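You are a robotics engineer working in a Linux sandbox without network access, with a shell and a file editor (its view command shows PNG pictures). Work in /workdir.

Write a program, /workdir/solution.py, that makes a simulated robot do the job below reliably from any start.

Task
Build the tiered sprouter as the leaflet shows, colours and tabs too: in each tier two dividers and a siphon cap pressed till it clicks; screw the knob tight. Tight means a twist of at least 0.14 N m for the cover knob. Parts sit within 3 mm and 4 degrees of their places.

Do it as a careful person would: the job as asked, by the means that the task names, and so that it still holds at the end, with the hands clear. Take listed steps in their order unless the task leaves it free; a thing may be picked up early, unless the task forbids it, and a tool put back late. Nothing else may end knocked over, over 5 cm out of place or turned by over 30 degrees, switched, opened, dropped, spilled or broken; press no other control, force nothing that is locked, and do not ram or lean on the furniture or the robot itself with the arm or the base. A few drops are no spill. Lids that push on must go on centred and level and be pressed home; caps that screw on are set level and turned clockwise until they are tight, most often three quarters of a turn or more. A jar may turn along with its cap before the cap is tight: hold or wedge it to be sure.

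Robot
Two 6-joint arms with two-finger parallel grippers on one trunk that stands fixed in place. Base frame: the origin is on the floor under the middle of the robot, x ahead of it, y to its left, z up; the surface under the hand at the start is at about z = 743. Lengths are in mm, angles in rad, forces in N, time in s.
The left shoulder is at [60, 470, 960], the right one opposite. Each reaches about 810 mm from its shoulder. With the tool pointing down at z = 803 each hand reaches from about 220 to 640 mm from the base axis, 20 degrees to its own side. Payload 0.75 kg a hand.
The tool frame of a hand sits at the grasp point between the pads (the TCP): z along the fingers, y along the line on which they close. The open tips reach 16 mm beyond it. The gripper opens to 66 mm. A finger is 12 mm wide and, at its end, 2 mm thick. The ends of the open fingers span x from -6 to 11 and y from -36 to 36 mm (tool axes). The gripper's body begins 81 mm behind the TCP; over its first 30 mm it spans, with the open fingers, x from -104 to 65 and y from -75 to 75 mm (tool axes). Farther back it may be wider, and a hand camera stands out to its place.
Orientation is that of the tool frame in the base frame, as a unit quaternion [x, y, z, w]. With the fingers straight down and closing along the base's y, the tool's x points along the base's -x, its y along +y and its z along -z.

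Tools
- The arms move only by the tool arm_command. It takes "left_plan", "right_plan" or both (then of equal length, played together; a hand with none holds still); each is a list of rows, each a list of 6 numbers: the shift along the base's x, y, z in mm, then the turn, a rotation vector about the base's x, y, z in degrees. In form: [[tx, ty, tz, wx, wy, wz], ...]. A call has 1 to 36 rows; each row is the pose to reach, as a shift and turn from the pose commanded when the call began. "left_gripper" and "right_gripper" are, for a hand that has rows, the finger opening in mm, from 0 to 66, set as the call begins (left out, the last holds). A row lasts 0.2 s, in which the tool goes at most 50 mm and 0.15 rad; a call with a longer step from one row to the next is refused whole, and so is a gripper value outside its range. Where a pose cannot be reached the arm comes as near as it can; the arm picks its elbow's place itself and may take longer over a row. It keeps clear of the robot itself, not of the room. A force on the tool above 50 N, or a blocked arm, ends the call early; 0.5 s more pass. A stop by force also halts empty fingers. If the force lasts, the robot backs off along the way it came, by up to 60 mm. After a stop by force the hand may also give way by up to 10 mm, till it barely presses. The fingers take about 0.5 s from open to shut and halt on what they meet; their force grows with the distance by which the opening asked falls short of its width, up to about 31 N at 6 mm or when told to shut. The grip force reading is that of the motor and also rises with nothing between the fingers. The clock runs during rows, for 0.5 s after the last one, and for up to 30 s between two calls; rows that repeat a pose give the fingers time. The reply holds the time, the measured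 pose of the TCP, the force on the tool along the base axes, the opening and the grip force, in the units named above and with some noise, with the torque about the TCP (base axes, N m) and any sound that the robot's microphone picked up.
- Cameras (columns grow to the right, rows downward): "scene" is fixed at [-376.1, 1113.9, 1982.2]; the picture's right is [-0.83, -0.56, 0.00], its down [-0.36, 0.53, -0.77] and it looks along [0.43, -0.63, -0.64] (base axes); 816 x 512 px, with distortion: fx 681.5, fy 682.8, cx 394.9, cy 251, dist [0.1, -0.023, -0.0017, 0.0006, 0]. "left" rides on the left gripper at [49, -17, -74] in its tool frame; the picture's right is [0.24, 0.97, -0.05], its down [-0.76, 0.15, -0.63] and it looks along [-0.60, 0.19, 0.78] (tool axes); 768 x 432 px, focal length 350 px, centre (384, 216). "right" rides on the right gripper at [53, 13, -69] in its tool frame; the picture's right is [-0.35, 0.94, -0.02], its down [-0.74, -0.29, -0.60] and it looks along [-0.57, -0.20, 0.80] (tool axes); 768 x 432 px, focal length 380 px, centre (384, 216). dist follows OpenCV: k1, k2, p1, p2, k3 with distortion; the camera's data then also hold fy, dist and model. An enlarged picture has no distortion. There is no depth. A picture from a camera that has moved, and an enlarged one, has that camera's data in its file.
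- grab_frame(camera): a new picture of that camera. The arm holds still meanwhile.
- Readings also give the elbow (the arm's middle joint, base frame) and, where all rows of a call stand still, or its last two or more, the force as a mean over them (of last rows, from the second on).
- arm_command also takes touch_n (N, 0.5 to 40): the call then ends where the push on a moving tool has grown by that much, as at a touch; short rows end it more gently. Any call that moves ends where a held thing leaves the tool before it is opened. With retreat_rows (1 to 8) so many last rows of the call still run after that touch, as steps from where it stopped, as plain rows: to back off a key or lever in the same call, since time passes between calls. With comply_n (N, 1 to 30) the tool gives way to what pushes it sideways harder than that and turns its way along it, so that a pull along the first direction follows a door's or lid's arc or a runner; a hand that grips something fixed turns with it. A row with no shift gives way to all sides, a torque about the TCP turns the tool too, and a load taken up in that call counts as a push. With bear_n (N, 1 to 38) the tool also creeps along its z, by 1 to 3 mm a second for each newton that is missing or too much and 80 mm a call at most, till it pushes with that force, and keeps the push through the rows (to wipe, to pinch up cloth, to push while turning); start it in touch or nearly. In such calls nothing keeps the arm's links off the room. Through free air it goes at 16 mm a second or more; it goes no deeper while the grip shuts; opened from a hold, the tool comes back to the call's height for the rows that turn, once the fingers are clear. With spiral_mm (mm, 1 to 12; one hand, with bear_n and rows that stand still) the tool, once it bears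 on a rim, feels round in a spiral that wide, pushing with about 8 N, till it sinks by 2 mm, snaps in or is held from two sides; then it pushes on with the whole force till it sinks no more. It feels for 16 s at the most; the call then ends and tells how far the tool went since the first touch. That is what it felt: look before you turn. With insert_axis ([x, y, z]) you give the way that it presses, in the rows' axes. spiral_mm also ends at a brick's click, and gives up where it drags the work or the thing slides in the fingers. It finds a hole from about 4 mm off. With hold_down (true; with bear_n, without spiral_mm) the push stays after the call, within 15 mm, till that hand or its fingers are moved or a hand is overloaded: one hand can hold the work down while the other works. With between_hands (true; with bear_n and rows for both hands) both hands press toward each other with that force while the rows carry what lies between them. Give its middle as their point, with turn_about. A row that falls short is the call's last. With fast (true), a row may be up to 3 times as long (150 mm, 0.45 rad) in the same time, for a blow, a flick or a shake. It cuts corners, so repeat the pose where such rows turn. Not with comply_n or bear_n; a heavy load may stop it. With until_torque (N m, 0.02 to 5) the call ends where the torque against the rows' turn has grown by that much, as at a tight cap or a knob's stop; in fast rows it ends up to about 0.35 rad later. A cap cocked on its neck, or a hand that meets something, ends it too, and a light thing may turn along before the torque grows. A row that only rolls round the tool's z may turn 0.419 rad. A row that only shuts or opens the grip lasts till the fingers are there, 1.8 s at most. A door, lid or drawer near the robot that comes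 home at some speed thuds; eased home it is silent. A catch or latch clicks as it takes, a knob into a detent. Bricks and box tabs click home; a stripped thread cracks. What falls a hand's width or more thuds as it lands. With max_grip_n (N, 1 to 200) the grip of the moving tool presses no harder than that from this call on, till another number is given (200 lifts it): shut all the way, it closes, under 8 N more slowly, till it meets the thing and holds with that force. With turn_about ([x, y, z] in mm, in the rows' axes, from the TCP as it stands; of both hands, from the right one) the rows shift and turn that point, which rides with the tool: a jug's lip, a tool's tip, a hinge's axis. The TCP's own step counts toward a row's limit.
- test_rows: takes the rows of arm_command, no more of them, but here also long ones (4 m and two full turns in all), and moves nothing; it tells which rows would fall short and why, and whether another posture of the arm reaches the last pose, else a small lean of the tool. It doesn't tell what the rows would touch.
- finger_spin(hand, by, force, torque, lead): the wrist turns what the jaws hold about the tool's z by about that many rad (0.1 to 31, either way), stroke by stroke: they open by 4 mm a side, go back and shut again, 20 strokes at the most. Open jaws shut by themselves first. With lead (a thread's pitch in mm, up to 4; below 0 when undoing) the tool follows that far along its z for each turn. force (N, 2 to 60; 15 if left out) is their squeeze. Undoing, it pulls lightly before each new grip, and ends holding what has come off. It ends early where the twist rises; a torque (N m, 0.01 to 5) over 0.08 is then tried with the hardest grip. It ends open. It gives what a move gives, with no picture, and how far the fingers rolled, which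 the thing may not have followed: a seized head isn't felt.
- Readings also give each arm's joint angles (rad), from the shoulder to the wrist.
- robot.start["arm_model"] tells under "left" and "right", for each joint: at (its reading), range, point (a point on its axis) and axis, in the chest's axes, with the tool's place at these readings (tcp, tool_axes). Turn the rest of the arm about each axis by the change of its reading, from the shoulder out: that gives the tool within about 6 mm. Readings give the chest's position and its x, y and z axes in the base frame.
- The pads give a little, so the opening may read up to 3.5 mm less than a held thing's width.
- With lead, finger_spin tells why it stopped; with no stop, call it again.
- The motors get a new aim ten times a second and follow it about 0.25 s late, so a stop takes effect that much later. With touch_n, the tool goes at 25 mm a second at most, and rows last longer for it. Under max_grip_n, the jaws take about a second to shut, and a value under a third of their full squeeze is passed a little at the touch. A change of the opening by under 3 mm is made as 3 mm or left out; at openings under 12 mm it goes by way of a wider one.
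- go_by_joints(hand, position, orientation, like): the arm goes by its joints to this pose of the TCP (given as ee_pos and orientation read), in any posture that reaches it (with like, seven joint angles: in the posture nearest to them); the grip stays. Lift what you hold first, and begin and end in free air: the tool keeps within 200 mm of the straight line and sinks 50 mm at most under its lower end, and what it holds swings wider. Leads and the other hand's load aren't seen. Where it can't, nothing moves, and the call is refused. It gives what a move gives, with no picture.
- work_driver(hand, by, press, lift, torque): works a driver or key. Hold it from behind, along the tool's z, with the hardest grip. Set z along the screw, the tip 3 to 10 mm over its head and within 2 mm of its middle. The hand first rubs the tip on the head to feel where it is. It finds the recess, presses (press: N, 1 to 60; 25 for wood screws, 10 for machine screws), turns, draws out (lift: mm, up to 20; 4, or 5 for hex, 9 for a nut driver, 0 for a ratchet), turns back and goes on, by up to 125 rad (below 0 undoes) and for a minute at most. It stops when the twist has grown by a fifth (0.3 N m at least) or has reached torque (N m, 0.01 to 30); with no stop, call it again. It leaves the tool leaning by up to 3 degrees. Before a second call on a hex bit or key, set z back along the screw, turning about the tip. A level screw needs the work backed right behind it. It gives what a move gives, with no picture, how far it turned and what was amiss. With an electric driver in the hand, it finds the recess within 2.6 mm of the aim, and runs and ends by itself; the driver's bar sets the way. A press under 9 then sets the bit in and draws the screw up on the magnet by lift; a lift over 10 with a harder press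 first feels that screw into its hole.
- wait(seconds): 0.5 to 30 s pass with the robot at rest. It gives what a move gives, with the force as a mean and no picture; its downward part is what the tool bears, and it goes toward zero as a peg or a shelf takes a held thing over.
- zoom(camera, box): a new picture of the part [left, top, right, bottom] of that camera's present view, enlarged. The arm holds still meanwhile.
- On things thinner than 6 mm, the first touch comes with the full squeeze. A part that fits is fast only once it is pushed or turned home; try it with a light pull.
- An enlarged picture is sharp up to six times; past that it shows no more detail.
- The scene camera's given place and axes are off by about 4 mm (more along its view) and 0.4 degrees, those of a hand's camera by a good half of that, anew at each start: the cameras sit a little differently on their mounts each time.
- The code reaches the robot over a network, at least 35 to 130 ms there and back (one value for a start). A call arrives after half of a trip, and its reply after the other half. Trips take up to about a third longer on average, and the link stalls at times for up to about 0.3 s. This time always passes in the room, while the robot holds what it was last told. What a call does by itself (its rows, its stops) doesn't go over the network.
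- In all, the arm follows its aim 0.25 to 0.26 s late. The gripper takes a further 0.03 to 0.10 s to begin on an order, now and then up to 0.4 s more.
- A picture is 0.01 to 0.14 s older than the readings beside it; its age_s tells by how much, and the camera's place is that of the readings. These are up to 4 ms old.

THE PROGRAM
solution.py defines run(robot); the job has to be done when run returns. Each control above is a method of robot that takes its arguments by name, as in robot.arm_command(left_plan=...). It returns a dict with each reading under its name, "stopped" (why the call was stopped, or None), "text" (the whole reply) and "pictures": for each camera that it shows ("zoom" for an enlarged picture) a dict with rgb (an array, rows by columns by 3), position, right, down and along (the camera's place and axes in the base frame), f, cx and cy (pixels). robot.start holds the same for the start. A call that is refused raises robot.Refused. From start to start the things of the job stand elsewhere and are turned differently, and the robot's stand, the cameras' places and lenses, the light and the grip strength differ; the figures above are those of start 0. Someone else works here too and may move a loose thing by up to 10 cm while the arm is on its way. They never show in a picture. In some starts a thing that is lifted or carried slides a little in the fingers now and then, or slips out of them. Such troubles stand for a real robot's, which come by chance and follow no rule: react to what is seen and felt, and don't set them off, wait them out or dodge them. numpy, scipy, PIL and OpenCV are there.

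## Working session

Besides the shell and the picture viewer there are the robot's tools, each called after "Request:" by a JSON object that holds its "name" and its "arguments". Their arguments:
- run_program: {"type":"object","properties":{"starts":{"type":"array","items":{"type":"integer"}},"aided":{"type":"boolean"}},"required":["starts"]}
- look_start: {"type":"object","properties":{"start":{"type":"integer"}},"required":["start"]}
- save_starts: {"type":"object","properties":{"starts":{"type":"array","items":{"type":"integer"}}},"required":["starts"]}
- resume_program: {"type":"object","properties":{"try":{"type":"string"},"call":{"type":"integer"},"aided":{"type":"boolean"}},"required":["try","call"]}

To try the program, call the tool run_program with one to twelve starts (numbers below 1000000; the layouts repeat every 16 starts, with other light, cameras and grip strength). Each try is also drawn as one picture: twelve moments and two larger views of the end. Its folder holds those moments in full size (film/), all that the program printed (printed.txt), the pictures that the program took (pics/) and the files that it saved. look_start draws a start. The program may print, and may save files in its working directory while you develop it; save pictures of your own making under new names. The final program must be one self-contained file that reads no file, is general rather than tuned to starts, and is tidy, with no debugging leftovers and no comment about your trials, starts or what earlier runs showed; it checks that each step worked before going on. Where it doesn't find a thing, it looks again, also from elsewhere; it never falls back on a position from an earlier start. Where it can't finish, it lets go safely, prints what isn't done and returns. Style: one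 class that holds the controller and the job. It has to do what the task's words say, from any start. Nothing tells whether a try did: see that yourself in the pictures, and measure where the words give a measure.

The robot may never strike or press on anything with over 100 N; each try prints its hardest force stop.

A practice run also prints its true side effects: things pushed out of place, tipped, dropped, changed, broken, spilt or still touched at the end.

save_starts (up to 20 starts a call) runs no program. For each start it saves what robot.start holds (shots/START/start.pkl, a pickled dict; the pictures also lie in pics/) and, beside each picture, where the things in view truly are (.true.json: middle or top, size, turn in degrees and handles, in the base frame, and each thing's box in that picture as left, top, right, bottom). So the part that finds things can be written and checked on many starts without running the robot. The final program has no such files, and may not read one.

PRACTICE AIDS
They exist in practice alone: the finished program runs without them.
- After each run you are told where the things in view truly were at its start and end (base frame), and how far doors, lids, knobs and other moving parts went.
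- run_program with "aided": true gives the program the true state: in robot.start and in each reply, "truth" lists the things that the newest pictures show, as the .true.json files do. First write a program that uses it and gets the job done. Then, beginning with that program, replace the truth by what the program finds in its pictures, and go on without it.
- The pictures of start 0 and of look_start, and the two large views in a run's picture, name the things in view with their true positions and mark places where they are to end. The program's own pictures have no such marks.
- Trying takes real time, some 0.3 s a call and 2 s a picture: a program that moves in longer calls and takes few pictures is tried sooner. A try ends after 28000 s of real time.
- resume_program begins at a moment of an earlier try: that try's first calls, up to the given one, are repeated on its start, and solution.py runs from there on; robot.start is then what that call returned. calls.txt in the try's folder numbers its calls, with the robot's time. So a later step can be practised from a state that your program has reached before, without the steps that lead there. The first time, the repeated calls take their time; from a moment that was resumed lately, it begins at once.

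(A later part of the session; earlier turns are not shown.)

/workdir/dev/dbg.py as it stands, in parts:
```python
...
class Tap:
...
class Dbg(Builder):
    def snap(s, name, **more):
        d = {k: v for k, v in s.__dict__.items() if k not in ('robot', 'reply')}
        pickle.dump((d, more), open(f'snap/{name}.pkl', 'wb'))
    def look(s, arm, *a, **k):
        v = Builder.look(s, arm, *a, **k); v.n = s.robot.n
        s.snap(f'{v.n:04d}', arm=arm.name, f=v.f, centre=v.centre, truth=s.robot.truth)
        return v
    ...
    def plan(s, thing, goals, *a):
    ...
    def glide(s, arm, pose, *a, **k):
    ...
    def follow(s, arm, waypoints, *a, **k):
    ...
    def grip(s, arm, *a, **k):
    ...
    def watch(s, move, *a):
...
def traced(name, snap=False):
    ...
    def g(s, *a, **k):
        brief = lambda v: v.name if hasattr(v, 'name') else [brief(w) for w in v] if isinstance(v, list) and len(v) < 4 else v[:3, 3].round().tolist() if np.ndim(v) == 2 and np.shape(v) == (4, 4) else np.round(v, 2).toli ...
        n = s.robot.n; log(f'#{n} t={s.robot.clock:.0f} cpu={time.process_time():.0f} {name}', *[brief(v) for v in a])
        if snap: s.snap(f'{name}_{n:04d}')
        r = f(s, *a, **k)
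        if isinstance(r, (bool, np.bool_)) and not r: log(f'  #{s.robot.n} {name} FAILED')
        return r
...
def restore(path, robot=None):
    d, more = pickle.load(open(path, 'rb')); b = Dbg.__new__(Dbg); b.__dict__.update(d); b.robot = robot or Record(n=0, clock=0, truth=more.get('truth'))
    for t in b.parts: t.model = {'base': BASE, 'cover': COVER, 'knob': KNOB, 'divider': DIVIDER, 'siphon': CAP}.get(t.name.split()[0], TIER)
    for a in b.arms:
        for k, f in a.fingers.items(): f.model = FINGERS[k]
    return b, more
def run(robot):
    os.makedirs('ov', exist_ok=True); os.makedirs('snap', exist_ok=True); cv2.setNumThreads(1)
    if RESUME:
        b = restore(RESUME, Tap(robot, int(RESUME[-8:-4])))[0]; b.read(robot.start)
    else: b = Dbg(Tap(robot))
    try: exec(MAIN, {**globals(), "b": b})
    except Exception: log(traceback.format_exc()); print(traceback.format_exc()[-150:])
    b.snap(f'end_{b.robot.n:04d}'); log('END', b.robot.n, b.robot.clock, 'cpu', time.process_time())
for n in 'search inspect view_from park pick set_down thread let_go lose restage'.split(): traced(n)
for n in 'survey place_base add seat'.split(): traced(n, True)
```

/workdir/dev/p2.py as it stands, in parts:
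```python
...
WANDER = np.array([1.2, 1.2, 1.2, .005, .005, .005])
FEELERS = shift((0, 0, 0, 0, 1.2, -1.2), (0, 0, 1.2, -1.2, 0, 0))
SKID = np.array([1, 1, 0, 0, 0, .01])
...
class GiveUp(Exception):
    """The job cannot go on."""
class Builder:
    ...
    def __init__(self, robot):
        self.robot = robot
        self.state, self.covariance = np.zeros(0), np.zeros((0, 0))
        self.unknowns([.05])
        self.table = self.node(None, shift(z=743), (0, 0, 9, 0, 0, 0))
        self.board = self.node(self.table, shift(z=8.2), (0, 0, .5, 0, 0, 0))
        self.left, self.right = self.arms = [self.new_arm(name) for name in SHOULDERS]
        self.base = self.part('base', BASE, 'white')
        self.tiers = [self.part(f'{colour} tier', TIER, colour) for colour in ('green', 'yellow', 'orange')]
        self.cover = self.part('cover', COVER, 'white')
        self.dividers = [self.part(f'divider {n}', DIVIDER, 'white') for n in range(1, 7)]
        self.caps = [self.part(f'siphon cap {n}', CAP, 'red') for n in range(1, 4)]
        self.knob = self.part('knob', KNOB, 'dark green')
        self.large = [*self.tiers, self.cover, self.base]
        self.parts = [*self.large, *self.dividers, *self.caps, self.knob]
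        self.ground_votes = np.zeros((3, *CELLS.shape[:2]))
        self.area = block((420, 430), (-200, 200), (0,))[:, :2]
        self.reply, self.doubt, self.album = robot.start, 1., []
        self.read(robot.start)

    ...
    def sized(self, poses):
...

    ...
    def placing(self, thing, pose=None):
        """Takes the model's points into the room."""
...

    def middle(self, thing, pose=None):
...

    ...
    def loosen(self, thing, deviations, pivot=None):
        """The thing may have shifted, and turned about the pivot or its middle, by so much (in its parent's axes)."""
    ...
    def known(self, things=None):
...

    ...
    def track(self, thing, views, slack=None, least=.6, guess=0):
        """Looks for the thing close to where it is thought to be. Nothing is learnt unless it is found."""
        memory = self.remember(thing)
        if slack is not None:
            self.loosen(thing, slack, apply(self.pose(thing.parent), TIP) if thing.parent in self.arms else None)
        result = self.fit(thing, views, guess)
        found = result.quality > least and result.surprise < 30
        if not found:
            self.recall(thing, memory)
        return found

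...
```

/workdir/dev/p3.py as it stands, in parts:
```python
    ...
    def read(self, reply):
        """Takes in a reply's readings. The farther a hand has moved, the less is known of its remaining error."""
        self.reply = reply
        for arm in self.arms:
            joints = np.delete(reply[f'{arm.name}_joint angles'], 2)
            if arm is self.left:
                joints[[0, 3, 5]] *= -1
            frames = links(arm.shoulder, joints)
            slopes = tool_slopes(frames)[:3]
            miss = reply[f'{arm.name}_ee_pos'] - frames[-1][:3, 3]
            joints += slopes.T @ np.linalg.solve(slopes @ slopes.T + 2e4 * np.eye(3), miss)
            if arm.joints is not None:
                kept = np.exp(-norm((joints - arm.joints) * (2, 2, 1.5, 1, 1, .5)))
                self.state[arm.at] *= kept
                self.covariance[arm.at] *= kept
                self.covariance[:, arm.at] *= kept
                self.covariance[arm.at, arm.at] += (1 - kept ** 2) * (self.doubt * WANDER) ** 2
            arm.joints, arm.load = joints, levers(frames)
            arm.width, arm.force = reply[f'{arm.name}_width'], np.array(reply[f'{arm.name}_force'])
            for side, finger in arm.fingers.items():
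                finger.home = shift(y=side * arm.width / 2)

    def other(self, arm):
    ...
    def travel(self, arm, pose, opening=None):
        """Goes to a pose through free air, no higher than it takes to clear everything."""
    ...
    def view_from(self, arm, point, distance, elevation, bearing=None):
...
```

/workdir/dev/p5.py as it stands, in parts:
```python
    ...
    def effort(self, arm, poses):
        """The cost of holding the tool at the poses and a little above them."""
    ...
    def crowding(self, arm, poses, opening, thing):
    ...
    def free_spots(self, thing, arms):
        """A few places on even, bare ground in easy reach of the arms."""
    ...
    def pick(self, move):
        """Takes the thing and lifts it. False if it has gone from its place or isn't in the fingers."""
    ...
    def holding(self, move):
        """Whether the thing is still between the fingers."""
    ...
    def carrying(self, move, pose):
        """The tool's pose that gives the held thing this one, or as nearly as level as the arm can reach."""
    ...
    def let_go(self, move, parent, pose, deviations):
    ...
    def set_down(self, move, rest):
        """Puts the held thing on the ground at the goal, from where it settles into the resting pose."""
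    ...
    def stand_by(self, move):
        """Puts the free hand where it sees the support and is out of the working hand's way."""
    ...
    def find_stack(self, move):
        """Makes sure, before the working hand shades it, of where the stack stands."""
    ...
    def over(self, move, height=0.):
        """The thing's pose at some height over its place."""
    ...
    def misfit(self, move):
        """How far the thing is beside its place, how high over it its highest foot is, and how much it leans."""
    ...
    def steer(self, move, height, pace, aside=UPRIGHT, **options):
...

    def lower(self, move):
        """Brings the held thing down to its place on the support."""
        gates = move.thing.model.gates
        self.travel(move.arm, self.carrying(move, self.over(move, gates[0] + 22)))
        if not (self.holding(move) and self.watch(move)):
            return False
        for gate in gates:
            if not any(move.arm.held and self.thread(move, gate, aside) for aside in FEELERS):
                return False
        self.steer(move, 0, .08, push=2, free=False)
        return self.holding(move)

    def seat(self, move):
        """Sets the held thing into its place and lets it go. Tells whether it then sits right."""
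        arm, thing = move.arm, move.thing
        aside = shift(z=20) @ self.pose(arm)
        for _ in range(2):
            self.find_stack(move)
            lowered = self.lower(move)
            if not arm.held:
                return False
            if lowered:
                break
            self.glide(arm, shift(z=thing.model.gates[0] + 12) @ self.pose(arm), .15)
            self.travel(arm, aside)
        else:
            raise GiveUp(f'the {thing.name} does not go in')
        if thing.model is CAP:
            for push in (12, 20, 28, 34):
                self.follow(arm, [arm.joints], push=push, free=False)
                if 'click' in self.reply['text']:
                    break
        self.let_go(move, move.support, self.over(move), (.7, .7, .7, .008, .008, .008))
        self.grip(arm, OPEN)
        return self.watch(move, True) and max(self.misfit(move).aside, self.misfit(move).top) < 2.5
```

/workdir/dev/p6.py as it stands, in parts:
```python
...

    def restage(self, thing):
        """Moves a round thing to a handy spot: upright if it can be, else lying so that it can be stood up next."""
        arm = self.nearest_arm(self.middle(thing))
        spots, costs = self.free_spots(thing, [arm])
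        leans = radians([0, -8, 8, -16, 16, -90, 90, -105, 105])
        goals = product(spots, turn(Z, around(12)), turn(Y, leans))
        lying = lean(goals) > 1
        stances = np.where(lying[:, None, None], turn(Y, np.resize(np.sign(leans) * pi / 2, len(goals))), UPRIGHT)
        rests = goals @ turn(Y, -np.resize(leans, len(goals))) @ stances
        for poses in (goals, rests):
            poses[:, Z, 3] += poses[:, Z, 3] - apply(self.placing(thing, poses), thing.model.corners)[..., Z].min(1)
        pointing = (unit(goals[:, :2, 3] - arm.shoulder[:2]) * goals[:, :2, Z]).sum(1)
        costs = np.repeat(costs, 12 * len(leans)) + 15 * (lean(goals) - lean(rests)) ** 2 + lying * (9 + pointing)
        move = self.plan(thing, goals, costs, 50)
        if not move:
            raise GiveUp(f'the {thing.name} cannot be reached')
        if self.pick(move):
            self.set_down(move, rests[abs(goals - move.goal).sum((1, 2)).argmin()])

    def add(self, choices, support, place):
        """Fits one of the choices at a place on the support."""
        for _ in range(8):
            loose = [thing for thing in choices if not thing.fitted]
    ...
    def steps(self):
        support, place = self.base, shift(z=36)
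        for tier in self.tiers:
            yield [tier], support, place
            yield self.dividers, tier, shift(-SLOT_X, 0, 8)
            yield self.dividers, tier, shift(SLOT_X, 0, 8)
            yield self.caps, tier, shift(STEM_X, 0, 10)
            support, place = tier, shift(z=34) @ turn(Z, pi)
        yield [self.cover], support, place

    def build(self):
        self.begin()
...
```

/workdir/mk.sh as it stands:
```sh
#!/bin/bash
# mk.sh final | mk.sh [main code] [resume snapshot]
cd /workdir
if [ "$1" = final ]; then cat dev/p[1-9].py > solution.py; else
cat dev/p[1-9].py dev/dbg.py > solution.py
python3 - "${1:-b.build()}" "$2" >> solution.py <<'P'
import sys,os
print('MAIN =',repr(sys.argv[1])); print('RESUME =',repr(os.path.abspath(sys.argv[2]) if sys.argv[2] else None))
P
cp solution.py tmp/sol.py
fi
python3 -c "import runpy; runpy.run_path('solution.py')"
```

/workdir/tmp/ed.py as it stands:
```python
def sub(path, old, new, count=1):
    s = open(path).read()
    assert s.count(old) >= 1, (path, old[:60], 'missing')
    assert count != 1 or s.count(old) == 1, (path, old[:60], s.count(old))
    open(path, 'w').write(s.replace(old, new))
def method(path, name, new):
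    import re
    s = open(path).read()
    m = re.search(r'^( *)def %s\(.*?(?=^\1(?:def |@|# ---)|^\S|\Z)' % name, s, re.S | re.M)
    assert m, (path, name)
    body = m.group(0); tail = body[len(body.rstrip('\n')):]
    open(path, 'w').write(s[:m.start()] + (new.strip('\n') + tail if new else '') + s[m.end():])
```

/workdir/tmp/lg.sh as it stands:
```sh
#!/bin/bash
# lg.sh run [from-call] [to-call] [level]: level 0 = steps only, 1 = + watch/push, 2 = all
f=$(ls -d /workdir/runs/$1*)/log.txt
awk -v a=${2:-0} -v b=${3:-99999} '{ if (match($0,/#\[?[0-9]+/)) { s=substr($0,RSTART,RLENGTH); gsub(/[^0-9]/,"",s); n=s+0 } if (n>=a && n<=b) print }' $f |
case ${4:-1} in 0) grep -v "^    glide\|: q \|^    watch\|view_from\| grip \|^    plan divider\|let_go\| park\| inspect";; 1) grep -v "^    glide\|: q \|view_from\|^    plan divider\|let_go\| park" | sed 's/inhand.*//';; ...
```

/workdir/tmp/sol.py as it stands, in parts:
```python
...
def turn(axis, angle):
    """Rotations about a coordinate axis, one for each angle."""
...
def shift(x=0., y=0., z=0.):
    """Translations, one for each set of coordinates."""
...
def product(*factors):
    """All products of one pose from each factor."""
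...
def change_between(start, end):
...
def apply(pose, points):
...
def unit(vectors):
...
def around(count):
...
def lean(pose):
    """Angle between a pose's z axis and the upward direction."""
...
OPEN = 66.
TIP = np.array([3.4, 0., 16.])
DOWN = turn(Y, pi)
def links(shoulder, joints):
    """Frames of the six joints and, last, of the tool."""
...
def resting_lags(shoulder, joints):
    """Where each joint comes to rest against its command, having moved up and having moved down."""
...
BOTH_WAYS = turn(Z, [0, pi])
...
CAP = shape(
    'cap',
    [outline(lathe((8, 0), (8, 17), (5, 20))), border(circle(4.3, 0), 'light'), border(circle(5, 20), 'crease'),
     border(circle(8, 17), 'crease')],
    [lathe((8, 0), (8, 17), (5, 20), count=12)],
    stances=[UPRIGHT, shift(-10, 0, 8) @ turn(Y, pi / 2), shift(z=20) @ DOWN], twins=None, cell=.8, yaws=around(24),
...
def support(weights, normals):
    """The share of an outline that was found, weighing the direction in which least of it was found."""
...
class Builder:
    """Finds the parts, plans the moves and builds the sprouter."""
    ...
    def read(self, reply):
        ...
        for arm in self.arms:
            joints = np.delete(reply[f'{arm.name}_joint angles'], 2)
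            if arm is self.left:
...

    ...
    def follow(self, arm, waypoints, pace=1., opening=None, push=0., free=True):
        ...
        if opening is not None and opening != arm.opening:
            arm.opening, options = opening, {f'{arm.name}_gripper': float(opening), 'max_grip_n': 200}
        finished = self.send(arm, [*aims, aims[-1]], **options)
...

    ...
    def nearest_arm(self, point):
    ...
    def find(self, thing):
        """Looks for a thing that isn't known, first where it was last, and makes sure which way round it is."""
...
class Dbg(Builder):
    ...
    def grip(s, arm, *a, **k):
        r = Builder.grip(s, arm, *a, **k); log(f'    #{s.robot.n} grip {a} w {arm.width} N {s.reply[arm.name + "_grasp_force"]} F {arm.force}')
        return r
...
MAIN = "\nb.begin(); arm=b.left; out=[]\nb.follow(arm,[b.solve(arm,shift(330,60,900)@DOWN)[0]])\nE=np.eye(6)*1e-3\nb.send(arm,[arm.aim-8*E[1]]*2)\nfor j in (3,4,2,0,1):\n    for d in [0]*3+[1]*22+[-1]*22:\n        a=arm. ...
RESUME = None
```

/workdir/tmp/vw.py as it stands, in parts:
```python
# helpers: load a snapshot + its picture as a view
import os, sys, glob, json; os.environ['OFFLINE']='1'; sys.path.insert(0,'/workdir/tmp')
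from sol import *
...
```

```bash
cd /workdir && cat > tmp/e.py <<'E'
import sys; sys.path.insert(0,'/workdir/tmp')
from ed import *
sub('dev/p2.py',"FEELERS = shift((0, 0, 0, 0, 1.2, -1.2), (0, 0, 1.2, -1.2, 0, 0))",
"FEELERS = shift((0, 0, 0, 0, 0, .9, -.9, 0, 1.2, -1.2, 1.2, -1.2), (0, 0, 0, .9, -.9, 0, 0, 0, 1.2, -1.2, -1.2, 1.2))")
sub('dev/p2.py',"found = result.quality > least and","found = max(result.quality, result.score - .2) > least and")
sub('dev/p2.py',"self.reply, self.doubt, self.album = robot.start, 1., []","self.reply, self.doubt, self.album, self.sounds = robot.start, 1., [], ''")
sub('dev/p3.py',"        self.reply = reply\n","        self.reply = reply\n        self.sounds += str(reply.get('heard') or '')\n")
p='dev/p5.py'
method(p,'thread','''
    def line_up(self, move, height, aside, touched):
        """Brings the held thing, by sight, level and to some height over its place."""
        for _ in range(3):
            self.steer(move, height, .2, aside, tries=2, tolerance=1)
            if not (self.holding(move) and self.watch(move, touched)):
                break
            if self.misfit(move).aside < 3 and self.misfit(move).lean < .03:
                break
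        return self.holding(move)

    def thread(self, move, gate):
        """Tries, a little differently each time, to get the held thing through a narrow part of its way."""
        for attempt, aside in enumerate(FEELERS):
            if not self.line_up(move, gate + 6, aside, attempt > 0):
                return False
            for step in range(7):
                miss = change_between(self.over(move, gate) @ aside, self.pose(move.thing))
                if step and norm(miss[:2]) + move.thing.model.radius * abs(miss[5]) / 2 < .45 + .05 * step:
                    break
                self.steer(move, gate + np.clip(miss[Z] - 1.2, 2, 5), .1, aside)
            self.steer(move, gate - 5, .05, aside, free=False)
            if self.holding(move) and self.misfit(move).top < gate - 1:
                self.watch(move, True)
                if self.misfit(move).top < gate - 1.8:
                    return True
        return False
''')
method(p,'lower','''
    def lower(self, move):
        """Brings the held thing down to its place on the support."""
        gates = move.thing.model.gates
        self.travel(move.arm, self.carrying(move, self.over(move, gates[0] + 22)))
        if not (self.holding(move) and self.watch(move) and all(self.thread(move, gate) for gate in gates)):
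            return False
        for push in (2, 6, 10):
            self.steer(move, 0, .08, push=push, free=False)
            if not self.holding(move) or self.misfit(move).height < 2.5:
                return self.holding(move)
        return False

    def snap(self, arm, pushes):
        """Pushes down harder and harder till a click is heard."""
        for push in pushes:
            if not self.clicked():
                self.follow(arm, [arm.joints], push=push, free=False)
        return self.clicked()

    def clicked(self):
        return 'snap' in self.sounds or 'click' in self.sounds

    def press(self, move):
        """Presses on top of a cap with the shut fingertips."""
        arm = move.arm
        pose = self.over(move) @ move.grip
        pose[:3, 3] += apply(self.placing(move.thing), (0, 0, CAP.height)) - apply(pose, TIP)
        self.glide(arm, shift(z=20) @ pose, opening=0)
        self.glide(arm, shift(z=5) @ pose, .1, tries=5)
        self.glide(arm, pose, .05, free=False)
        self.snap(arm, (12, 20, 28, 36))
        self.follow(arm, [arm.joints], free=False)
        self.glide(arm, shift(z=35) @ pose)
        return self.clicked()
''')
method(p,'seat','''
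    def seat(self, move):
        """Sets the held thing into its place and lets it go. Tells whether it then sits right."""
        arm, thing = move.arm, move.thing
        aside, self.sounds = shift(z=20) @ self.pose(arm), ''
        for _ in range(2):
            self.find_stack(move)
            lowered = self.lower(move)
            if not arm.held:
                return False
            if lowered:
                break
            self.glide(arm, shift(z=thing.model.gates[0] + 12) @ self.pose(arm), .15)
            self.travel(arm, aside)
        else:
            raise GiveUp(f'the {thing.name} does not go in')
        if thing.model is CAP:
            self.snap(arm, (12, 18, 24))
            self.let_go(move, move.support, self.over(move), (.5, .5, .5, .008, .008, 0))
            return self.clicked() or self.press(move) or self.press(move)
        self.let_go(move, move.support, self.pose(thing), (1, 1, 1.5, .02, .02, .01))
        self.grip(arm, OPEN)
        if not self.watch(move, True):
            self.view_from(arm, self.middle(thing), 250, 60)
            self.loosen(thing, (2, 2, 3, .05, .05, .03))
            if not self.watch(move, True):
                return False
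        return max(self.misfit(move).aside, self.misfit(move).top) < 2.5
''')
p='dev/p6.py'
method(p,'restage','''
    def restage(self, thing):
        """Moves a round thing to a handy spot: upright if it can be, else lying so that it can be stood up next."""
        arm = self.nearest_arm(self.middle(thing))
        spots, costs = self.free_spots(thing, [arm])
        spots, costs = product(spots, turn(Z, around(12))), np.repeat(costs, 12)
        goals = product(spots, turn(Y, radians([0, -8, 8, -16, 16, -90, 90, -105, 105])))
        rests = product(spots, turn(Y, radians([0, 0, 0, 0, 0, -90, 90, -90, 90])))
        for poses in (goals, rests):
            poses[:, Z, 3] += poses[:, Z, 3] - apply(self.placing(thing, poses), thing.model.corners)[..., Z].min(1)
        costs = np.repeat(costs, 9) + 15 * (lean(goals) - lean(rests)) ** 2
        lying = rests[lean(rests) > 1]
        raising = product(shift(*self.middle(thing, lying).T) @ turn(Z, np.arctan2(lying[:, Y, Z], lying[:, X, Z])),
                          turn(Y, radians(41)), BOTH_WAYS, DOWN @ shift(z=4) @ shift(*-TIP))
        raising = self.effort(arm, raising) + self.crowding(arm, raising, thing.model.gape, thing)
        costs[lean(rests) > 1] += 6 + raising.reshape(-1, 2).min(1)
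        move = self.plan(thing, goals, costs, 50)
        if not move:
            raise GiveUp(f'the {thing.name} cannot be reached')
        if self.pick(move):
            self.set_down(move, rests[abs(goals - move.goal).sum((1, 2)).argmin()])
''')
method(p,'add','''
    def choose(self, loose, support, place):
        """The best way to bring one of the loose things to the place; one that is already on the support goes first."""
        for thing in loose:
            if thing.disturbed or not self.known(loose):
                self.find(thing)
        moves = []
        for thing in [thing for thing in loose if thing.parent is support] or self.known(loose):
            if self.find(thing) and lean(self.pose(thing)) < .3:
                is_round = thing.model.twins is None
                goals = self.pose(support) @ self.sized(place) @ (turn(Z, around(24)) if is_round else thing.model.twins)
                watcher = self.other(self.nearest_arm(self.middle(thing)))
                hiding = (unit(goals[:, :2, 3] - watcher.shoulder[:2]) * goals[:, :2, Y]).sum(1) ** 2
                moves.append(self.plan(thing, goals, hiding * is_round))
        return min(filter(None, moves), key=lambda move: move.cost, default=None)

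    def add(self, choices, support, place):
        """Fits one of the choices at a place on the support."""
        loose = [thing for thing in choices if not thing.fitted]
        for _ in range(9):
            move = self.choose(loose, support, place)
            if not move:
                for thing in self.known(loose)[:1]:
                    self.restage(thing)
                continue
            move.support, move.place = support, inv(self.pose(support)) @ move.goal
            self.stand_by(move)
            if self.pick(move) and self.seat(move):
                move.thing.fitted = True
                return
        raise GiveUp(f'the {choices[0].model.name} could not be fitted')
''')
sub(p,"        yield [self.cover], support, place\n","        yield [self.cover], support, place\n        yield [self.knob], self.cover, shift(z=21)\n")
sub('dev/dbg.py',"def snap(s, name, **more):","def dump(s, name, **more):")
sub('dev/dbg.py',"s.snap(f'{v.n","s.dump(f'{v.n")
sub('dev/dbg.py',"if snap: s.snap(f'{name}_{n:04d}')","if snap: s.dump(f'{name}_{n:04d}', args=a)")
sub('dev/dbg.py',"b.snap(f'end","b.dump(f'end")
sub('dev/dbg.py',"b = restore(RESUME, Tap(robot, int(RESUME[-8:-4])))[0]; b.read(robot.start)","b, more = restore(RESUME, Tap(robot, int(RESUME[-8:-4]))); b.read(robot.start); globals()['args'] = more.get('args')")
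sub('dev/dbg.py',"set_down thread let_go","set_down line_up press let_go")
sub('dev/dbg.py',"place_base add seat'","place_base add seat thread'")
E
python3 tmp/e.py && ./mk.sh "
for step in list(b.steps())[7:13]: b.add(*step)
b.dump(f'knob_{b.robot.n:04d}')
for t,d,e,sw in ((b.cover,150,25,0),(b.cover,150,60,0),(b.knob,150,30,1.5),(b.knob,150,60,0)):
    p=b.middle(t)+(0,0,8*(t is b.cover))
    b.view_from(b.left,p,d,e,b.outward(b.left,p)+sw); v=b.look(b.left)
    px=project(v,p)[0]; b.robot.zoom(camera='left',box=[int(px[0]-96),int(px[1]-54),int(px[0]+96),int(px[1]+54)])
" runs/023_start0/snap/add_0454.pkl
```

```text
(no output)
```

Request:
{"name": "resume_program", "arguments": {"try": "023_start0", "call": 454, "aided": true}}

```text
start 0: the program crashed; ended at 624 s after 0 calls; force stops 0; side effects: none; picture: runs/026_start0/film.png
truly, at the start (base frame, mm): sprouter base middle [462.0, 69.0, 765.0], turned 125.0 degrees; green tier middle [489.0, 279.0, 772.0], turned 101.0 degrees; bed divider middle [414.0, -337.0, 764.0], turned 106.0 degrees; bed divider middle [419.0, -367.0, 764.0], turned 97.0 degrees; yellow tier middle [376.0, -219.0, 772.0], turned 115.0 degrees; bed divider middle [417.0, -414.0, 764.0], turned 99.0 degrees; bed divider middle [555.0, -330.0, 764.0], turned 99.0 degrees; orange tier middle [534.0, -190.0, 772.0], turned -73.0 degrees; bed divider middle [554.0, -377.0, 764.0], turned 105.0 degrees; bed divider middle [570.0, -402.0, 764.0], turned 101.0 degrees; sprouter cover middle [358.0, 253.0, 767.0], turned -78.0 degrees; siphon cap middle [483.0, 399.0, 760.0], turned -14.0 degrees; siphon cap middle [481.0, 463.0, 760.0], turned 129.0 degrees; siphon cap middle [340.0, 431.0, 760.0], turned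 -74.0 degrees; cover knob middle [285.0, 352.0, 761.0], turned -162.0 degrees; divider board middle [467.0, -269.0, 753.0], turned -81.0 degrees
truly, at the end (base frame, mm): sprouter base middle [349.0, 38.0, 765.0], turned 151.0 degrees; green tier middle [341.0, 42.0, 800.0], turned 151.0 degrees; bed divider middle [414.0, -337.0, 764.0], turned 106.0 degrees; bed divider middle [327.0, 49.0, 800.0], turned 151.0 degrees; yellow tier middle [357.0, 33.0, 834.0], turned -29.0 degrees; bed divider middle [369.0, 25.0, 800.0], turned 151.0 degrees; bed divider middle [328.0, 49.0, 834.0], turned 151.0 degrees; orange tier middle [534.0, -190.0, 772.0], turned -73.0 degrees; bed divider middle [370.0, 26.0, 834.0], turned 151.0 degrees; bed divider middle [570.0, -401.0, 764.0], turned 101.0 degrees; sprouter cover middle [358.0, 253.0, 767.0], turned -78.0 degrees; siphon cap middle [485.0, 395.0, 759.0], turned -63.0 degrees; siphon cap middle [478.0, 461.0, 759.0], turned -152.0 degrees; cover knob middle [286.0, 352.0, 761.0], turned -162.0 degrees; siphon board middle [414.0, 315.0, 748.0], turned -79.0 degrees; divider board middle [467.0, -269.0, 753.0], turned -81.0 degrees
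Traceback (most recent call last):
  File "solution.py", line 1741, in run
    b, more = restore(RESUME, Tap(robot, int(RESUME[-8:-4]))); b.read(robot.start); globals()['args'] = more.get('args')
                                                               ~~~~~~^^^^^^^^^^^^^
  File "solution.py", line 883, in read
    self.sounds += str(reply.get('heard') or '')
    ^^^^^^^^^^^
AttributeError: 'Dbg' object has no attribute 'sounds'
```

```bash
cd /workdir; tmp/lg.sh 026 0 9999 1; ls runs/026_start0/pics/*.png | tail -8
```

```text
runs/026_start0/pics/506_zoom.pngawk: fatal: cannot open file `/workdir/runs/026_start0/log.txt' for reading: No such file or directory
```

```bash
cd /workdir && sed -i "s/b.__dict__.update(d); b.robot/b.sounds = ''; b.__dict__.update(d); b.robot/" dev/dbg.py && ./mk.sh "
for step in list(b.steps())[7:13]: b.add(*step)
b.dump(f'knob_{b.robot.n:04d}')
for t,d,e,sw in ((b.cover,150,25,0),(b.cover,150,60,0),(b.knob,150,30,1.5),(b.knob,150,60,0)):
    p=b.middle(t)+(0,0,8*(t is b.cover))
    b.view_from(b.left,p,d,e,b.outward(b.left,p)+sw); b.look(b.left,[b.node(None,shift(*p-(0,0,10)),model=CAP,sized=False)],12)
" runs/023_start0/snap/add_0454.pkl
```

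```text
(no output)
```

Request:
{"name": "resume_program", "arguments": {"try": "023_start0", "call": 454, "aided": true}}

```text
start 0: the program ran to its end; ended at 704 s after 49 calls; force stops 0; side effects: st siphon0 is still touched; picture: runs/027_start0/film.png
truly, at the start (base frame, mm): sprouter base middle [462.0, 69.0, 765.0], turned 125.0 degrees; green tier middle [489.0, 279.0, 772.0], turned 101.0 degrees; bed divider middle [414.0, -337.0, 764.0], turned 106.0 degrees; bed divider middle [419.0, -367.0, 764.0], turned 97.0 degrees; yellow tier middle [376.0, -219.0, 772.0], turned 115.0 degrees; bed divider middle [417.0, -414.0, 764.0], turned 99.0 degrees; bed divider middle [555.0, -330.0, 764.0], turned 99.0 degrees; orange tier middle [534.0, -190.0, 772.0], turned -73.0 degrees; bed divider middle [554.0, -377.0, 764.0], turned 105.0 degrees; bed divider middle [570.0, -402.0, 764.0], turned 101.0 degrees; sprouter cover middle [358.0, 253.0, 767.0], turned -78.0 degrees; siphon cap middle [483.0, 399.0, 760.0], turned -14.0 degrees; siphon cap middle [481.0, 463.0, 760.0], turned 129.0 degrees; siphon cap middle [340.0, 431.0, 760.0], turned -74.0 degrees; cover knob middle [285.0, 352.0, 761.0], turned -162.0 degrees; divider board middle [467.0, -269.0, 753.0], turned -81.0 degrees
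truly, at the end (base frame, mm): sprouter base middle [349.0, 38.0, 765.0], turned 151.0 degrees; green tier middle [341.0, 42.0, 800.0], turned 151.0 degrees; bed divider middle [414.0, -337.0, 764.0], turned 106.0 degrees; yellow tier middle [357.0, 33.0, 834.0], turned -29.0 degrees; bed divider middle [328.0, 49.0, 834.0], turned 151.0 degrees; orange tier middle [534.0, -190.0, 772.0], turned -73.0 degrees; bed divider middle [370.0, 26.0, 834.0], turned 151.0 degrees; bed divider middle [570.0, -401.0, 764.0], turned 101.0 degrees; sprouter cover middle [360.0, 253.0, 767.0], turned -78.0 degrees; siphon cap middle [393.0, 14.0, 867.0], turned 81.0 degrees; siphon cap middle [480.0, 460.0, 759.0], turned -153.0 degrees; cover knob middle [288.0, 352.0, 761.0], turned -163.0 degrees; divider board middle [467.0, -269.0, 753.0], turned -81.0 degrees; siphon board middle [416.0, 314.0, 748.0], turned -79.0 degrees; sprouter leaflet middle [753.0, 31.0, 876.0], turned -78.0 degrees
._core._exceptions._UFuncOutputCastingError: Cannot cast ufunc 'multiply' output from dtype('float64') to dtype('bool') with casting rule 'same_kind'
```

```bash
cd /workdir; tmp/lg.sh 027 0 9999 1 | grep -v "line_up\| grip ((\| grip (66"; ls runs/027_start0/snap/[0-9]* | tail -4
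```

```text
#454 t=0 add ['siphon cap 1', 'siphon cap 2', 'siphon cap 3'] yellow tier [50.0, 0.0, 10.0]
#454 t=0 restage siphon cap 2
    plan siphon cap 2: left cost 9.7 tilts 0 1 w 19.9 goal [412. 408. 761.] lean 90 yaw 120 cpu 0.5
#454 t=0 pick .
    #463 grip (0,) w 19.1 N 31.2 F [0.3 0.  3.3]
#464 t=638 set_down . [412.0, 408.0, 761.0]
#473 t=652 restage siphon cap 2
    plan siphon cap 2: left cost 4.1 tilts 38 44 w 15.9 goal [404. 412. 754.] lean 8 yaw 90 cpu 0.4
#473 t=652 pick .
    #481 grip (0,) w 14.9 N 31.6 F [-5.6 -2.2  3.7]
#482 t=668 set_down . [404.0, 412.0, 753.0]
    plan siphon cap 2: left cost 2.8 tilts 8 8 w 15.9 goal [393.  12. 825.] lean 0 yaw -14 cpu 0.3
#492 t=688 pick .
    #498 grip (0,) w 14.9 N 31.2 F [ 1.2 -0.5  1.6]
#499 t=699 seat .
    watch True off [-0.5  0.1 33.5] [-0.4  0.5 -0. ] 
#503 t=704 thread . 12
Traceback (most recent call last):
  File "solution.py", line 1743, in run
    try: exec(MAIN, {**globals(), "b": b})
         ~~~~^^^^^^^^^^^^^^^^^^^^^^^^^^^^^
  File "<string>", line 2, in <module>
  File "solution.py", line 1728, in g
    r = f(s, *a, **k)
  File "solution.py", line 1607, in add
    if self.pick(move) and self.seat(move):
                           ~~~~~~~~~^^^^^^
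  File "solution.py", line 1728, in g
    r = f(s, *a, **k)
  File "solution.py", line 1523, in seat
    lowered = self.lower(move)
  File "solution.py", line 1486, in lower
    if not (self.holding(move) and self.watch(move) and all(self.thread(move, gate) for gate in gates)):
                                                        ~~~^^^^^^^^^^^^^^^^^^^^^^^^^^^^^^^^^^^^^^^^^^^
  File "solution.py", line 1486, in <genexpr>
    if not (self.holding(move) and self.watch(move) and all(self.thread(move, gate) for gate in gates)):
                                                            ~~~~~~~~~~~^^^^^^^^^^^^
  File "solution.py", line 1728, in g
    r = f(s, *a, **k)
  File "solution.py", line 1468, in thread
  File "solution.py", line 1726, in g
    n = s.robot.n; log(f'#{n} t={s.robot.clock:.0f} cpu={time.process_time():.0f} {name}', *[brief(v) for v in a])
                                                                                             ~~~~~^^^
  File "solution.py", line 1725, in <lambda>
    brief = lambda v: v.name if hasattr(v, 'name') else [brief(w) for w in v] if isinstance(v, list) and len(v) < 4 else v[:3, 3].round().tolist() if np.ndim(v) == 2 and 
                                                                                                                                                                          
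numpy._core._exceptions._UFuncOutputCastingError: Cannot cast ufunc 'multiply' output from dtype('float64') to dtype('bool') with casting rule 'same_kind'

END 503 703.8 cpu 3.192418625
runs/027_start0/snap/0496.pkl
runs/027_start0/snap/0500.pkl
runs/027_start0/snap/0502.pkl
runs/027_start0/snap/0503.pkl
```

```bash
cd /workdir && sed -i "s/brief = lambda v: v.name/brief = lambda v: v if isinstance(v, bool) else v.name/" dev/dbg.py && cat > tmp/mock.py <<'E'
# smoke test of tmp/sol.py's MAIN from its RESUME snapshot (or argv[1]) with a kinematic stand-in and blind vision
import os, sys, shutil; sys.path.insert(0,'/workdir/tmp')
shutil.rmtree('/workdir/runs/000_mock', True); os.makedirs('/workdir/runs/000_mock/snap'); os.chdir('/workdir/runs/000_mock')
import sol; from sol import *
b, more = restore(os.path.join('/workdir', sys.argv[1]) if len(sys.argv) > 1 else RESUME)
class Mock:
    class Refused(Exception): pass
    def __init__(s): s.aim = {a.name: a.aim.copy() for a in b.arms}; s.w = {a.name: a.width for a in b.arms}; s.start = s.reply()
    def reply(s, **k):
        r = dict(text='clock', stopped=None, pictures={}, clock=0, heard='snap'); r.update(k)
        for a in b.arms:
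            q = s.aim[a.name] + np.mean(resting_lags(a.shoulder, s.aim[a.name]), 0)
            if getattr(s, 'want', {}).get(a.name) is not None: q = s.want[a.name]
            r[a.name + '_ee_pos'] = links(a.shoulder, q)[-1][:3, 3]; q = q * ([-1, 1, 1, -1, 1, -1] if a is b.left else 1)
            r[a.name + '_joint angles'] = np.insert(q, 2, 0).tolist(); r[a.name + '_width'] = s.w[a.name]; r[a.name + '_force'] = [0, 0, 0]; r[a.name + '_torque'] = [0, 0, np.random.rand() * .4]; r[a.name + '_grasp_force'] = 0
        return r
    def arm_command(s, **k):
        for a in b.arms:
            if a.name + '_plan' in k:
                rows = np.array(k[a.name + '_plan']); assert 0 < len(rows) <= 36 and np.isfinite(rows).all()
                g = k.get(a.name + '_gripper')
                if g is not None: assert 0 <= g <= 66; s.w[a.name] = g or s.width
        return s.reply()
    def grab_frame(s, camera): return s.reply(pictures={camera: dict(rgb=np.zeros((432, 768, 3)), f=350, cx=384, cy=216)})
    def zoom(s, camera, box): return s.reply(pictures={'zoom': dict(rgb=np.zeros((432, 768, 3)), f=350, cx=384, cy=216)})
    def wait(s, seconds): return s.reply()
m = Mock(); m.want = {a.name: a.joints for a in b.arms}; m.width = 0; b.robot = Tap(m)
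f0, p0 = Builder.follow, Builder.pick
def follow(s, arm, w, *a, **k): m.want[arm.name] = np.array(w[-1]); return f0(s, arm, w, *a, **k)
Builder.follow = follow
p1 = Dbg.pick
def pick(s, move): m.width = move.width; return p1(s, move)
Dbg.pick = pick
Builder.fit = lambda s, *a: Record(quality=1., score=1., share=1., surprise=0., sights=[])
Dbg.inspect = lambda s, t: setattr(t, 'checked', True) or True
b.read(m.start)
exec(sys.argv[2] if len(sys.argv) > 2 else MAIN, {**vars(sol), 'b': b, 'args': more.get('args')}); print('mock ok', b.robot.n)
E
./mk.sh "
for step in list(b.steps())[7:13]: b.add(*step)
b.dump(f'knob_{b.robot.n:04d}')
for t,d,e,sw in ((b.cover,150,25,0),(b.cover,150,60,0),(b.knob,150,30,1.5),(b.knob,150,60,0)):
    p=b.middle(t)+(0,0,8*(t is b.cover))
    b.view_from(b.left,p,d,e,b.outward(b.left,p)+sw); b.look(b.left,[b.node(None,shift(*p-(0,0,10)),model=CAP,sized=False)],12)
" runs/023_start0/snap/add_0454.pkl; time python3 tmp/mock.py 2>&1 | tail -5; grep "plan" runs/000_mock/log.txt
```

```text
  File "/workdir/tmp/sol.py", line 1728, in g
    r = f(s, *a, **k)
  File "/workdir/tmp/sol.py", line 1610, in add
    raise GiveUp(f'the {choices[0].model.name} could not be fitted')
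sol.GiveUp: the divider could not be fitted
    plan siphon cap 2: left cost 9.7 tilts 0 1 w 19.9 goal [412. 408. 761.] lean 90 yaw 120 cpu 0.5
    plan siphon cap 2: left cost 4.1 tilts 38 44 w 15.9 goal [404. 412. 754.] lean 8 yaw 90 cpu 0.4
    plan siphon cap 2: left cost 2.8 tilts 8 8 w 15.9 goal [393.  13. 825.] lean 0 yaw -14 cpu 0.5
    plan orange tier: right cost 4.3 tilts 16 16 w 2.4 goal [350.  37. 849.] lean 0 yaw 151 cpu 0.0
    plan divider 3: right cost 2.2 tilts 8 8 w 4.0 goal [371.  25. 857.] lean 0 yaw 151 cpu 0.0
real	0m27.667s
user	0m26.543s
sys	0m2.781s
```

Request:
{"name": "resume_program", "arguments": {"try": "023_start0", "call": 454, "aided": true}}

```text
start 0: the program ran to its end; ended at 1104 s after 359 calls; force stops 0; side effects: none; picture: runs/028_start0/film.png
truly, at the start (base frame, mm): sprouter base middle [462.0, 69.0, 765.0], turned 125.0 degrees; green tier middle [489.0, 279.0, 772.0], turned 101.0 degrees; bed divider middle [414.0, -337.0, 764.0], turned 106.0 degrees; bed divider middle [419.0, -367.0, 764.0], turned 97.0 degrees; yellow tier middle [376.0, -219.0, 772.0], turned 115.0 degrees; bed divider middle [417.0, -414.0, 764.0], turned 99.0 degrees; bed divider middle [555.0, -330.0, 764.0], turned 99.0 degrees; orange tier middle [534.0, -190.0, 772.0], turned -73.0 degrees; bed divider middle [554.0, -377.0, 764.0], turned 105.0 degrees; bed divider middle [570.0, -402.0, 764.0], turned 101.0 degrees; sprouter cover middle [358.0, 253.0, 767.0], turned -78.0 degrees; siphon cap middle [483.0, 399.0, 760.0], turned -14.0 degrees; siphon cap middle [481.0, 463.0, 760.0], turned 129.0 degrees; siphon cap middle [340.0, 431.0, 760.0], turned -74.0 degrees; cover knob middle [285.0, 352.0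, 761.0], turned -162.0 degrees; divider board middle [467.0, -269.0, 753.0], turned -81.0 degrees
truly, at the end (base frame, mm): sprouter base middle [349.0, 38.0, 765.0], turned 151.0 degrees; green tier middle [340.0, 42.0, 800.0], turned 151.0 degrees; bed divider middle [370.0, 27.0, 868.0], turned 151.0 degrees; yellow tier middle [356.0, 33.0, 834.0], turned -29.0 degrees; orange tier middle [341.0, 43.0, 868.0], turned 151.0 degrees; bed divider middle [327.0, 50.0, 868.0], turned 151.0 degrees; sprouter cover middle [348.0, 39.0, 897.0], turned -29.0 degrees; siphon cap middle [305.0, 63.0, 868.0], turned 42.0 degrees; cover knob middle [288.0, 352.0, 761.0], turned -163.0 degrees; siphon board middle [416.0, 314.0, 748.0], turned -79.0 degrees; divider board middle [467.0, -269.0, 753.0], turned -81.0 degrees
```

```bash
cd /workdir; tmp/lg.sh 028 490 9999 1 | grep -v " grip ((\| grip (66\|thread \.\|seat \.\|pick \."; ls runs/028_start0/snap/[0-9]* | tail -4
```

```text
    #493 grip (0,) w 14.9 N 31.3 F [ 2.7 -0.8  2.6]
    watch True off [-1.5  0.1 32.4] [-0.7  0.8 -0.1] 
#498 t=697 line_up . 18 [0.0, 0.0, 0.0] False
    watch True off [ 0.   0.3 15.5] [ 0.1 -0.3 -0.2] 
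    watch True off [ 1.   0.3 10.7] [ 0.5 -0.7 -0.2] 
#506 t=703 line_up . 18 [0.0, 0.0, 0.0] True
    watch True off [ 0.2  0.9 18.2] [0.8 0.  0.3] 
    watch True off [ 0.2 -0.1  6.6] [ 0.1 -0.  -0.1] 
    push 2: moved [ 0.4 -0.6  0.6] z 853.4 F [ 0.7 -1.6  3. ] w 14.9 {'stopped': None}
    push 12: moved [-0.   0.5 -0.3] z 853.1 F [ 0.7 -2.  11.2] w 14.9 {'stopped': None}
  #522 arm_command: None heard: snap
    push 18: moved [-0.1  0.8 -1. ] z 852.2 F [ 5.3 -8.1 17.4] w 14.9 {'stopped': None, 'heard': 'snap'}
#525 t=729 add ['orange tier'] yellow tier [0.0, 0.0, 34.0]
    plan orange tier: right cost 4.4 tilts 16 16 w 2.4 goal [350.  37. 849.] lean 0 yaw 151 cpu 0.0
    #536 grip (0,) w 2.3 N 31.4 F [-0.9 -0.4  1.2]
    watch True off [-0.2 -3.4 20.9] [-1.1 -0.1  0.1] 
#541 t=759 line_up . 12 [0.0, 0.0, 0.0] False
    watch True off [-1.  -1.1 10.8] [-0.   0.1  0.1] 
    watch True off [0.6 0.4 1.3] [-0.2 -0.4 -0.1] 
    push 2: moved [0.1 0.3 0.9] z 885.4 F [3.9 9.5 2.4] w 2.3 {'stopped': None}
    watch True off [0.3 0.4 0.1] [-0.1 -0.   0.1] 
#560 t=778 add . orange tier [-24.0, 0.0, 8.0]
#560 t=778 search ['divider 1'] .
    #574 grip (0,) w 3.0 N 30.6 F [1.8 0.9 2.7]
    watch True off [ 2.  -1.4 54.3] [1.  0.2 0.2] 
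#579 t=809 line_up . 38 [0.0, 0.0, 0.0] False
    watch True off [ 2.3 -2.8 39.6] [-0.5  0.1  0.4] 
    watch True off [ 0.4  0.2 38.3] [-0.3  0.6 -0.1] 
#594 t=826 line_up . 38 [0.0, 0.0, 0.0] True
    watch True off [-0.4  0.9 35.6] [0.2 0.8 0.5] 
    watch True off [-0.5 -0.6 26.5] [-0.2  0.6 -0. ] 
#606 t=838 line_up . 24 [0.0, 0.0, 0.0] False
    watch True off [-0.6 -0.1 25.7] [ 0.   0.6 -0.1] 
    watch True off [-0.3 -0.5 11.9] [ 0.3  0.5 -0.2] 
    push 2: moved [ 0.7  0.6 -0.1] z 884.6 F [ 5.3  6.4 11.5] w 3.0 {'stopped': None}
    watch True off [-0.2 -1.3  0.1] [-0.1  0.5 -0.1] 
#621 t=853 add . orange tier [24.0, 0.0, 8.0]
#629 t=867 lose divider 3
  #629 pick FAILED
#629 t=867 search ['divider 3'] .
    #638 grip (0,) w 3.0 N 31.0 F [-3.2 -0.8  2.1]
    !! lag [ -0. -31.  17.  -2.  -9.   4.] [4.2 7.2 2.6]
    watch True off [-1.6  0.7 67.8] [-1.2  0.2 -0.2] 
#643 t=887 line_up . 38 [0.0, 0.0, 0.0] False
    watch True off [ 0.8 -0.5 40.6] [-1.9 -0.3  0. ] 
    watch True off [-0.7 -0.3 40.1] [-0.6 -0.1 -0.4] 
    watch True off [ 0.3  0.8 22.2] [ 2.6 -0.2 -0. ] 
#654 t=897 line_up . 24 [0.0, 0.0, 0.0] False
    watch True off [ 0.1  0.7 17.7] [ 1.4 -0.1 -0.4] 
    watch True off [-0.3  0.6 13.5] [-0.2  0.1  0.4] 
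    push 2: moved [-0.2 -0.2 -0.3] z 882.6 F [1.4 1.1 9.5] w 3.0 {'stopped': None}
    watch True off [-0.2 -0.6 -0.5] [-0.1  0.7  0.1] 
#674 t=919 add ['siphon cap 1', 'siphon cap 2', 'siphon cap 3'] orange tier [50.0, 0.0, 10.0]
#674 t=919 restage siphon cap 3
    plan siphon cap 3: left cost 4.1 tilts 38 44 w 15.9 goal [460. 432. 754.] lean 8 yaw 120 cpu 0.2
    #682 grip (0,) w 14.9 N 30.7 F [-2.9 -1.4  3. ]
#683 t=933 set_down . [460.0, 432.0, 753.0]
    plan siphon cap 3: left cost 2.7 tilts 0 0 w 15.9 goal [305.  60. 859.] lean 0 yaw -44 cpu 0.3
    #699 grip (0,) w 14.9 N 30.9 F [ 4.  -0.6  9.8]
    watch True off [-0.7  1.5 34.6] [ 0.7 -0.3  0.5] 
#704 t=968 line_up . 18 [0.0, 0.0, 0.0] False
    watch True off [ 0.1  0.3 17.4] [ 0.9  0.  -0. ] 
    watch True off [0.3 0.  6.4] [ 0.8 -0.5 -0. ] 
    push 2: moved [ 0.3 -0.5  1.1] z 885.5 F [-0.2  0.1  5.4] w 14.9 {'stopped': None}
    push 12: moved [-0.1  0.4 -0.1] z 885.3 F [ 2.4 -4.  15.1] w 14.9 {'stopped': None}
  #715 arm_command: None heard: snap
    push 18: moved [ 0.2  0.3 -1. ] z 884.3 F [ 4.6 -6.7 21.2] w 14.9 {'stopped': None, 'heard': 'snap'}
#718 t=986 add ['cover'] orange tier [0.0, 0.0, 34.0]
    plan cover: left cost 1.8 tilts 0 0 w 21.9 goal [348.  35. 883.] lean 0 yaw 151 cpu 0.0
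    #726 grip (0,) w 20.8 N 31.3 F [-0.5 -0.3  4.2]
    watch True off [ 1.   3.5 28.1] [-1.8  0.3  0.3] 
#731 t=1006 line_up . 12 [0.0, 0.0, 0.0] False
    watch True off [-0.5  1.1 12.1] [ 0.3 -0.1  0. ] 
#738 t=1014 line_up . 12 [0.0, 0.0, 0.0] True
    watch True off [-0.  -0.6 14.1] [-3.  -0.5  0.1] 
    watch True off [-0.7 -0.2 12.1] [-0.3 -0.   0.1] 
#751 t=1029 line_up . 12 [0.0, 0.0, 0.0] True
    watch True off [ 1.   1.1 10.9] [ 0.4 -0.8 -0. ] 
#757 t=1035 line_up . 12 [0.0, 1.0, 0.0] True
    watch True off [ 0.7  1.5 12. ] [ 0.5 -0.7 -0. ] 
#762 t=1040 line_up . 12 [0.0, -1.0, 0.0] True
    watch True off [ 0.2 -0.8 12.9] [ 0.3 -0.  -0. ] 
#768 t=1047 line_up . 12 [1.0, 0.0, 0.0] True
    watch True off [ 1.   0.1 10.6] [ 0.1 -0.7 -0. ] 
#777 t=1056 line_up . 12 [-1.0, 0.0, 0.0] True
    watch True off [-0.1  0.4  9.8] [-0.4 -0.3 -0. ] 
#782 t=1061 line_up . 12 [0.0, 0.0, 0.0] True
    watch True off [ 0.8  0.2 12.9] [-0.2 -0.5 -0.3] 
#788 t=1067 line_up . 12 [1.0, 1.0, 0.0] True
    watch True off [ 1.2  2.1 13.3] [ 0.5 -0.4 -0.2] 
    watch True off [0.7 2.4 3.1] [ 0.8 -0.2  0.1] 
    push 2: moved [-1.4 -1.6  2.9] z 912.1 F [-0.3 -2.6  7.5] w 21.4 {'stopped': None}
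    push 6: moved [-0.6 -0.2  2.5] z 911.5 F [-2.2  0.5  9.4] w 21.4 {'stopped': None}
    watch True off [0.4 0.1 0.4] [-1.4 -0.3  0.1] 
END 813 1103.9 cpu 27.314769587
runs/028_start0/snap/0807.pkl
runs/028_start0/snap/0809.pkl
runs/028_start0/snap/0811.pkl
runs/028_start0/snap/0813.pkl
```

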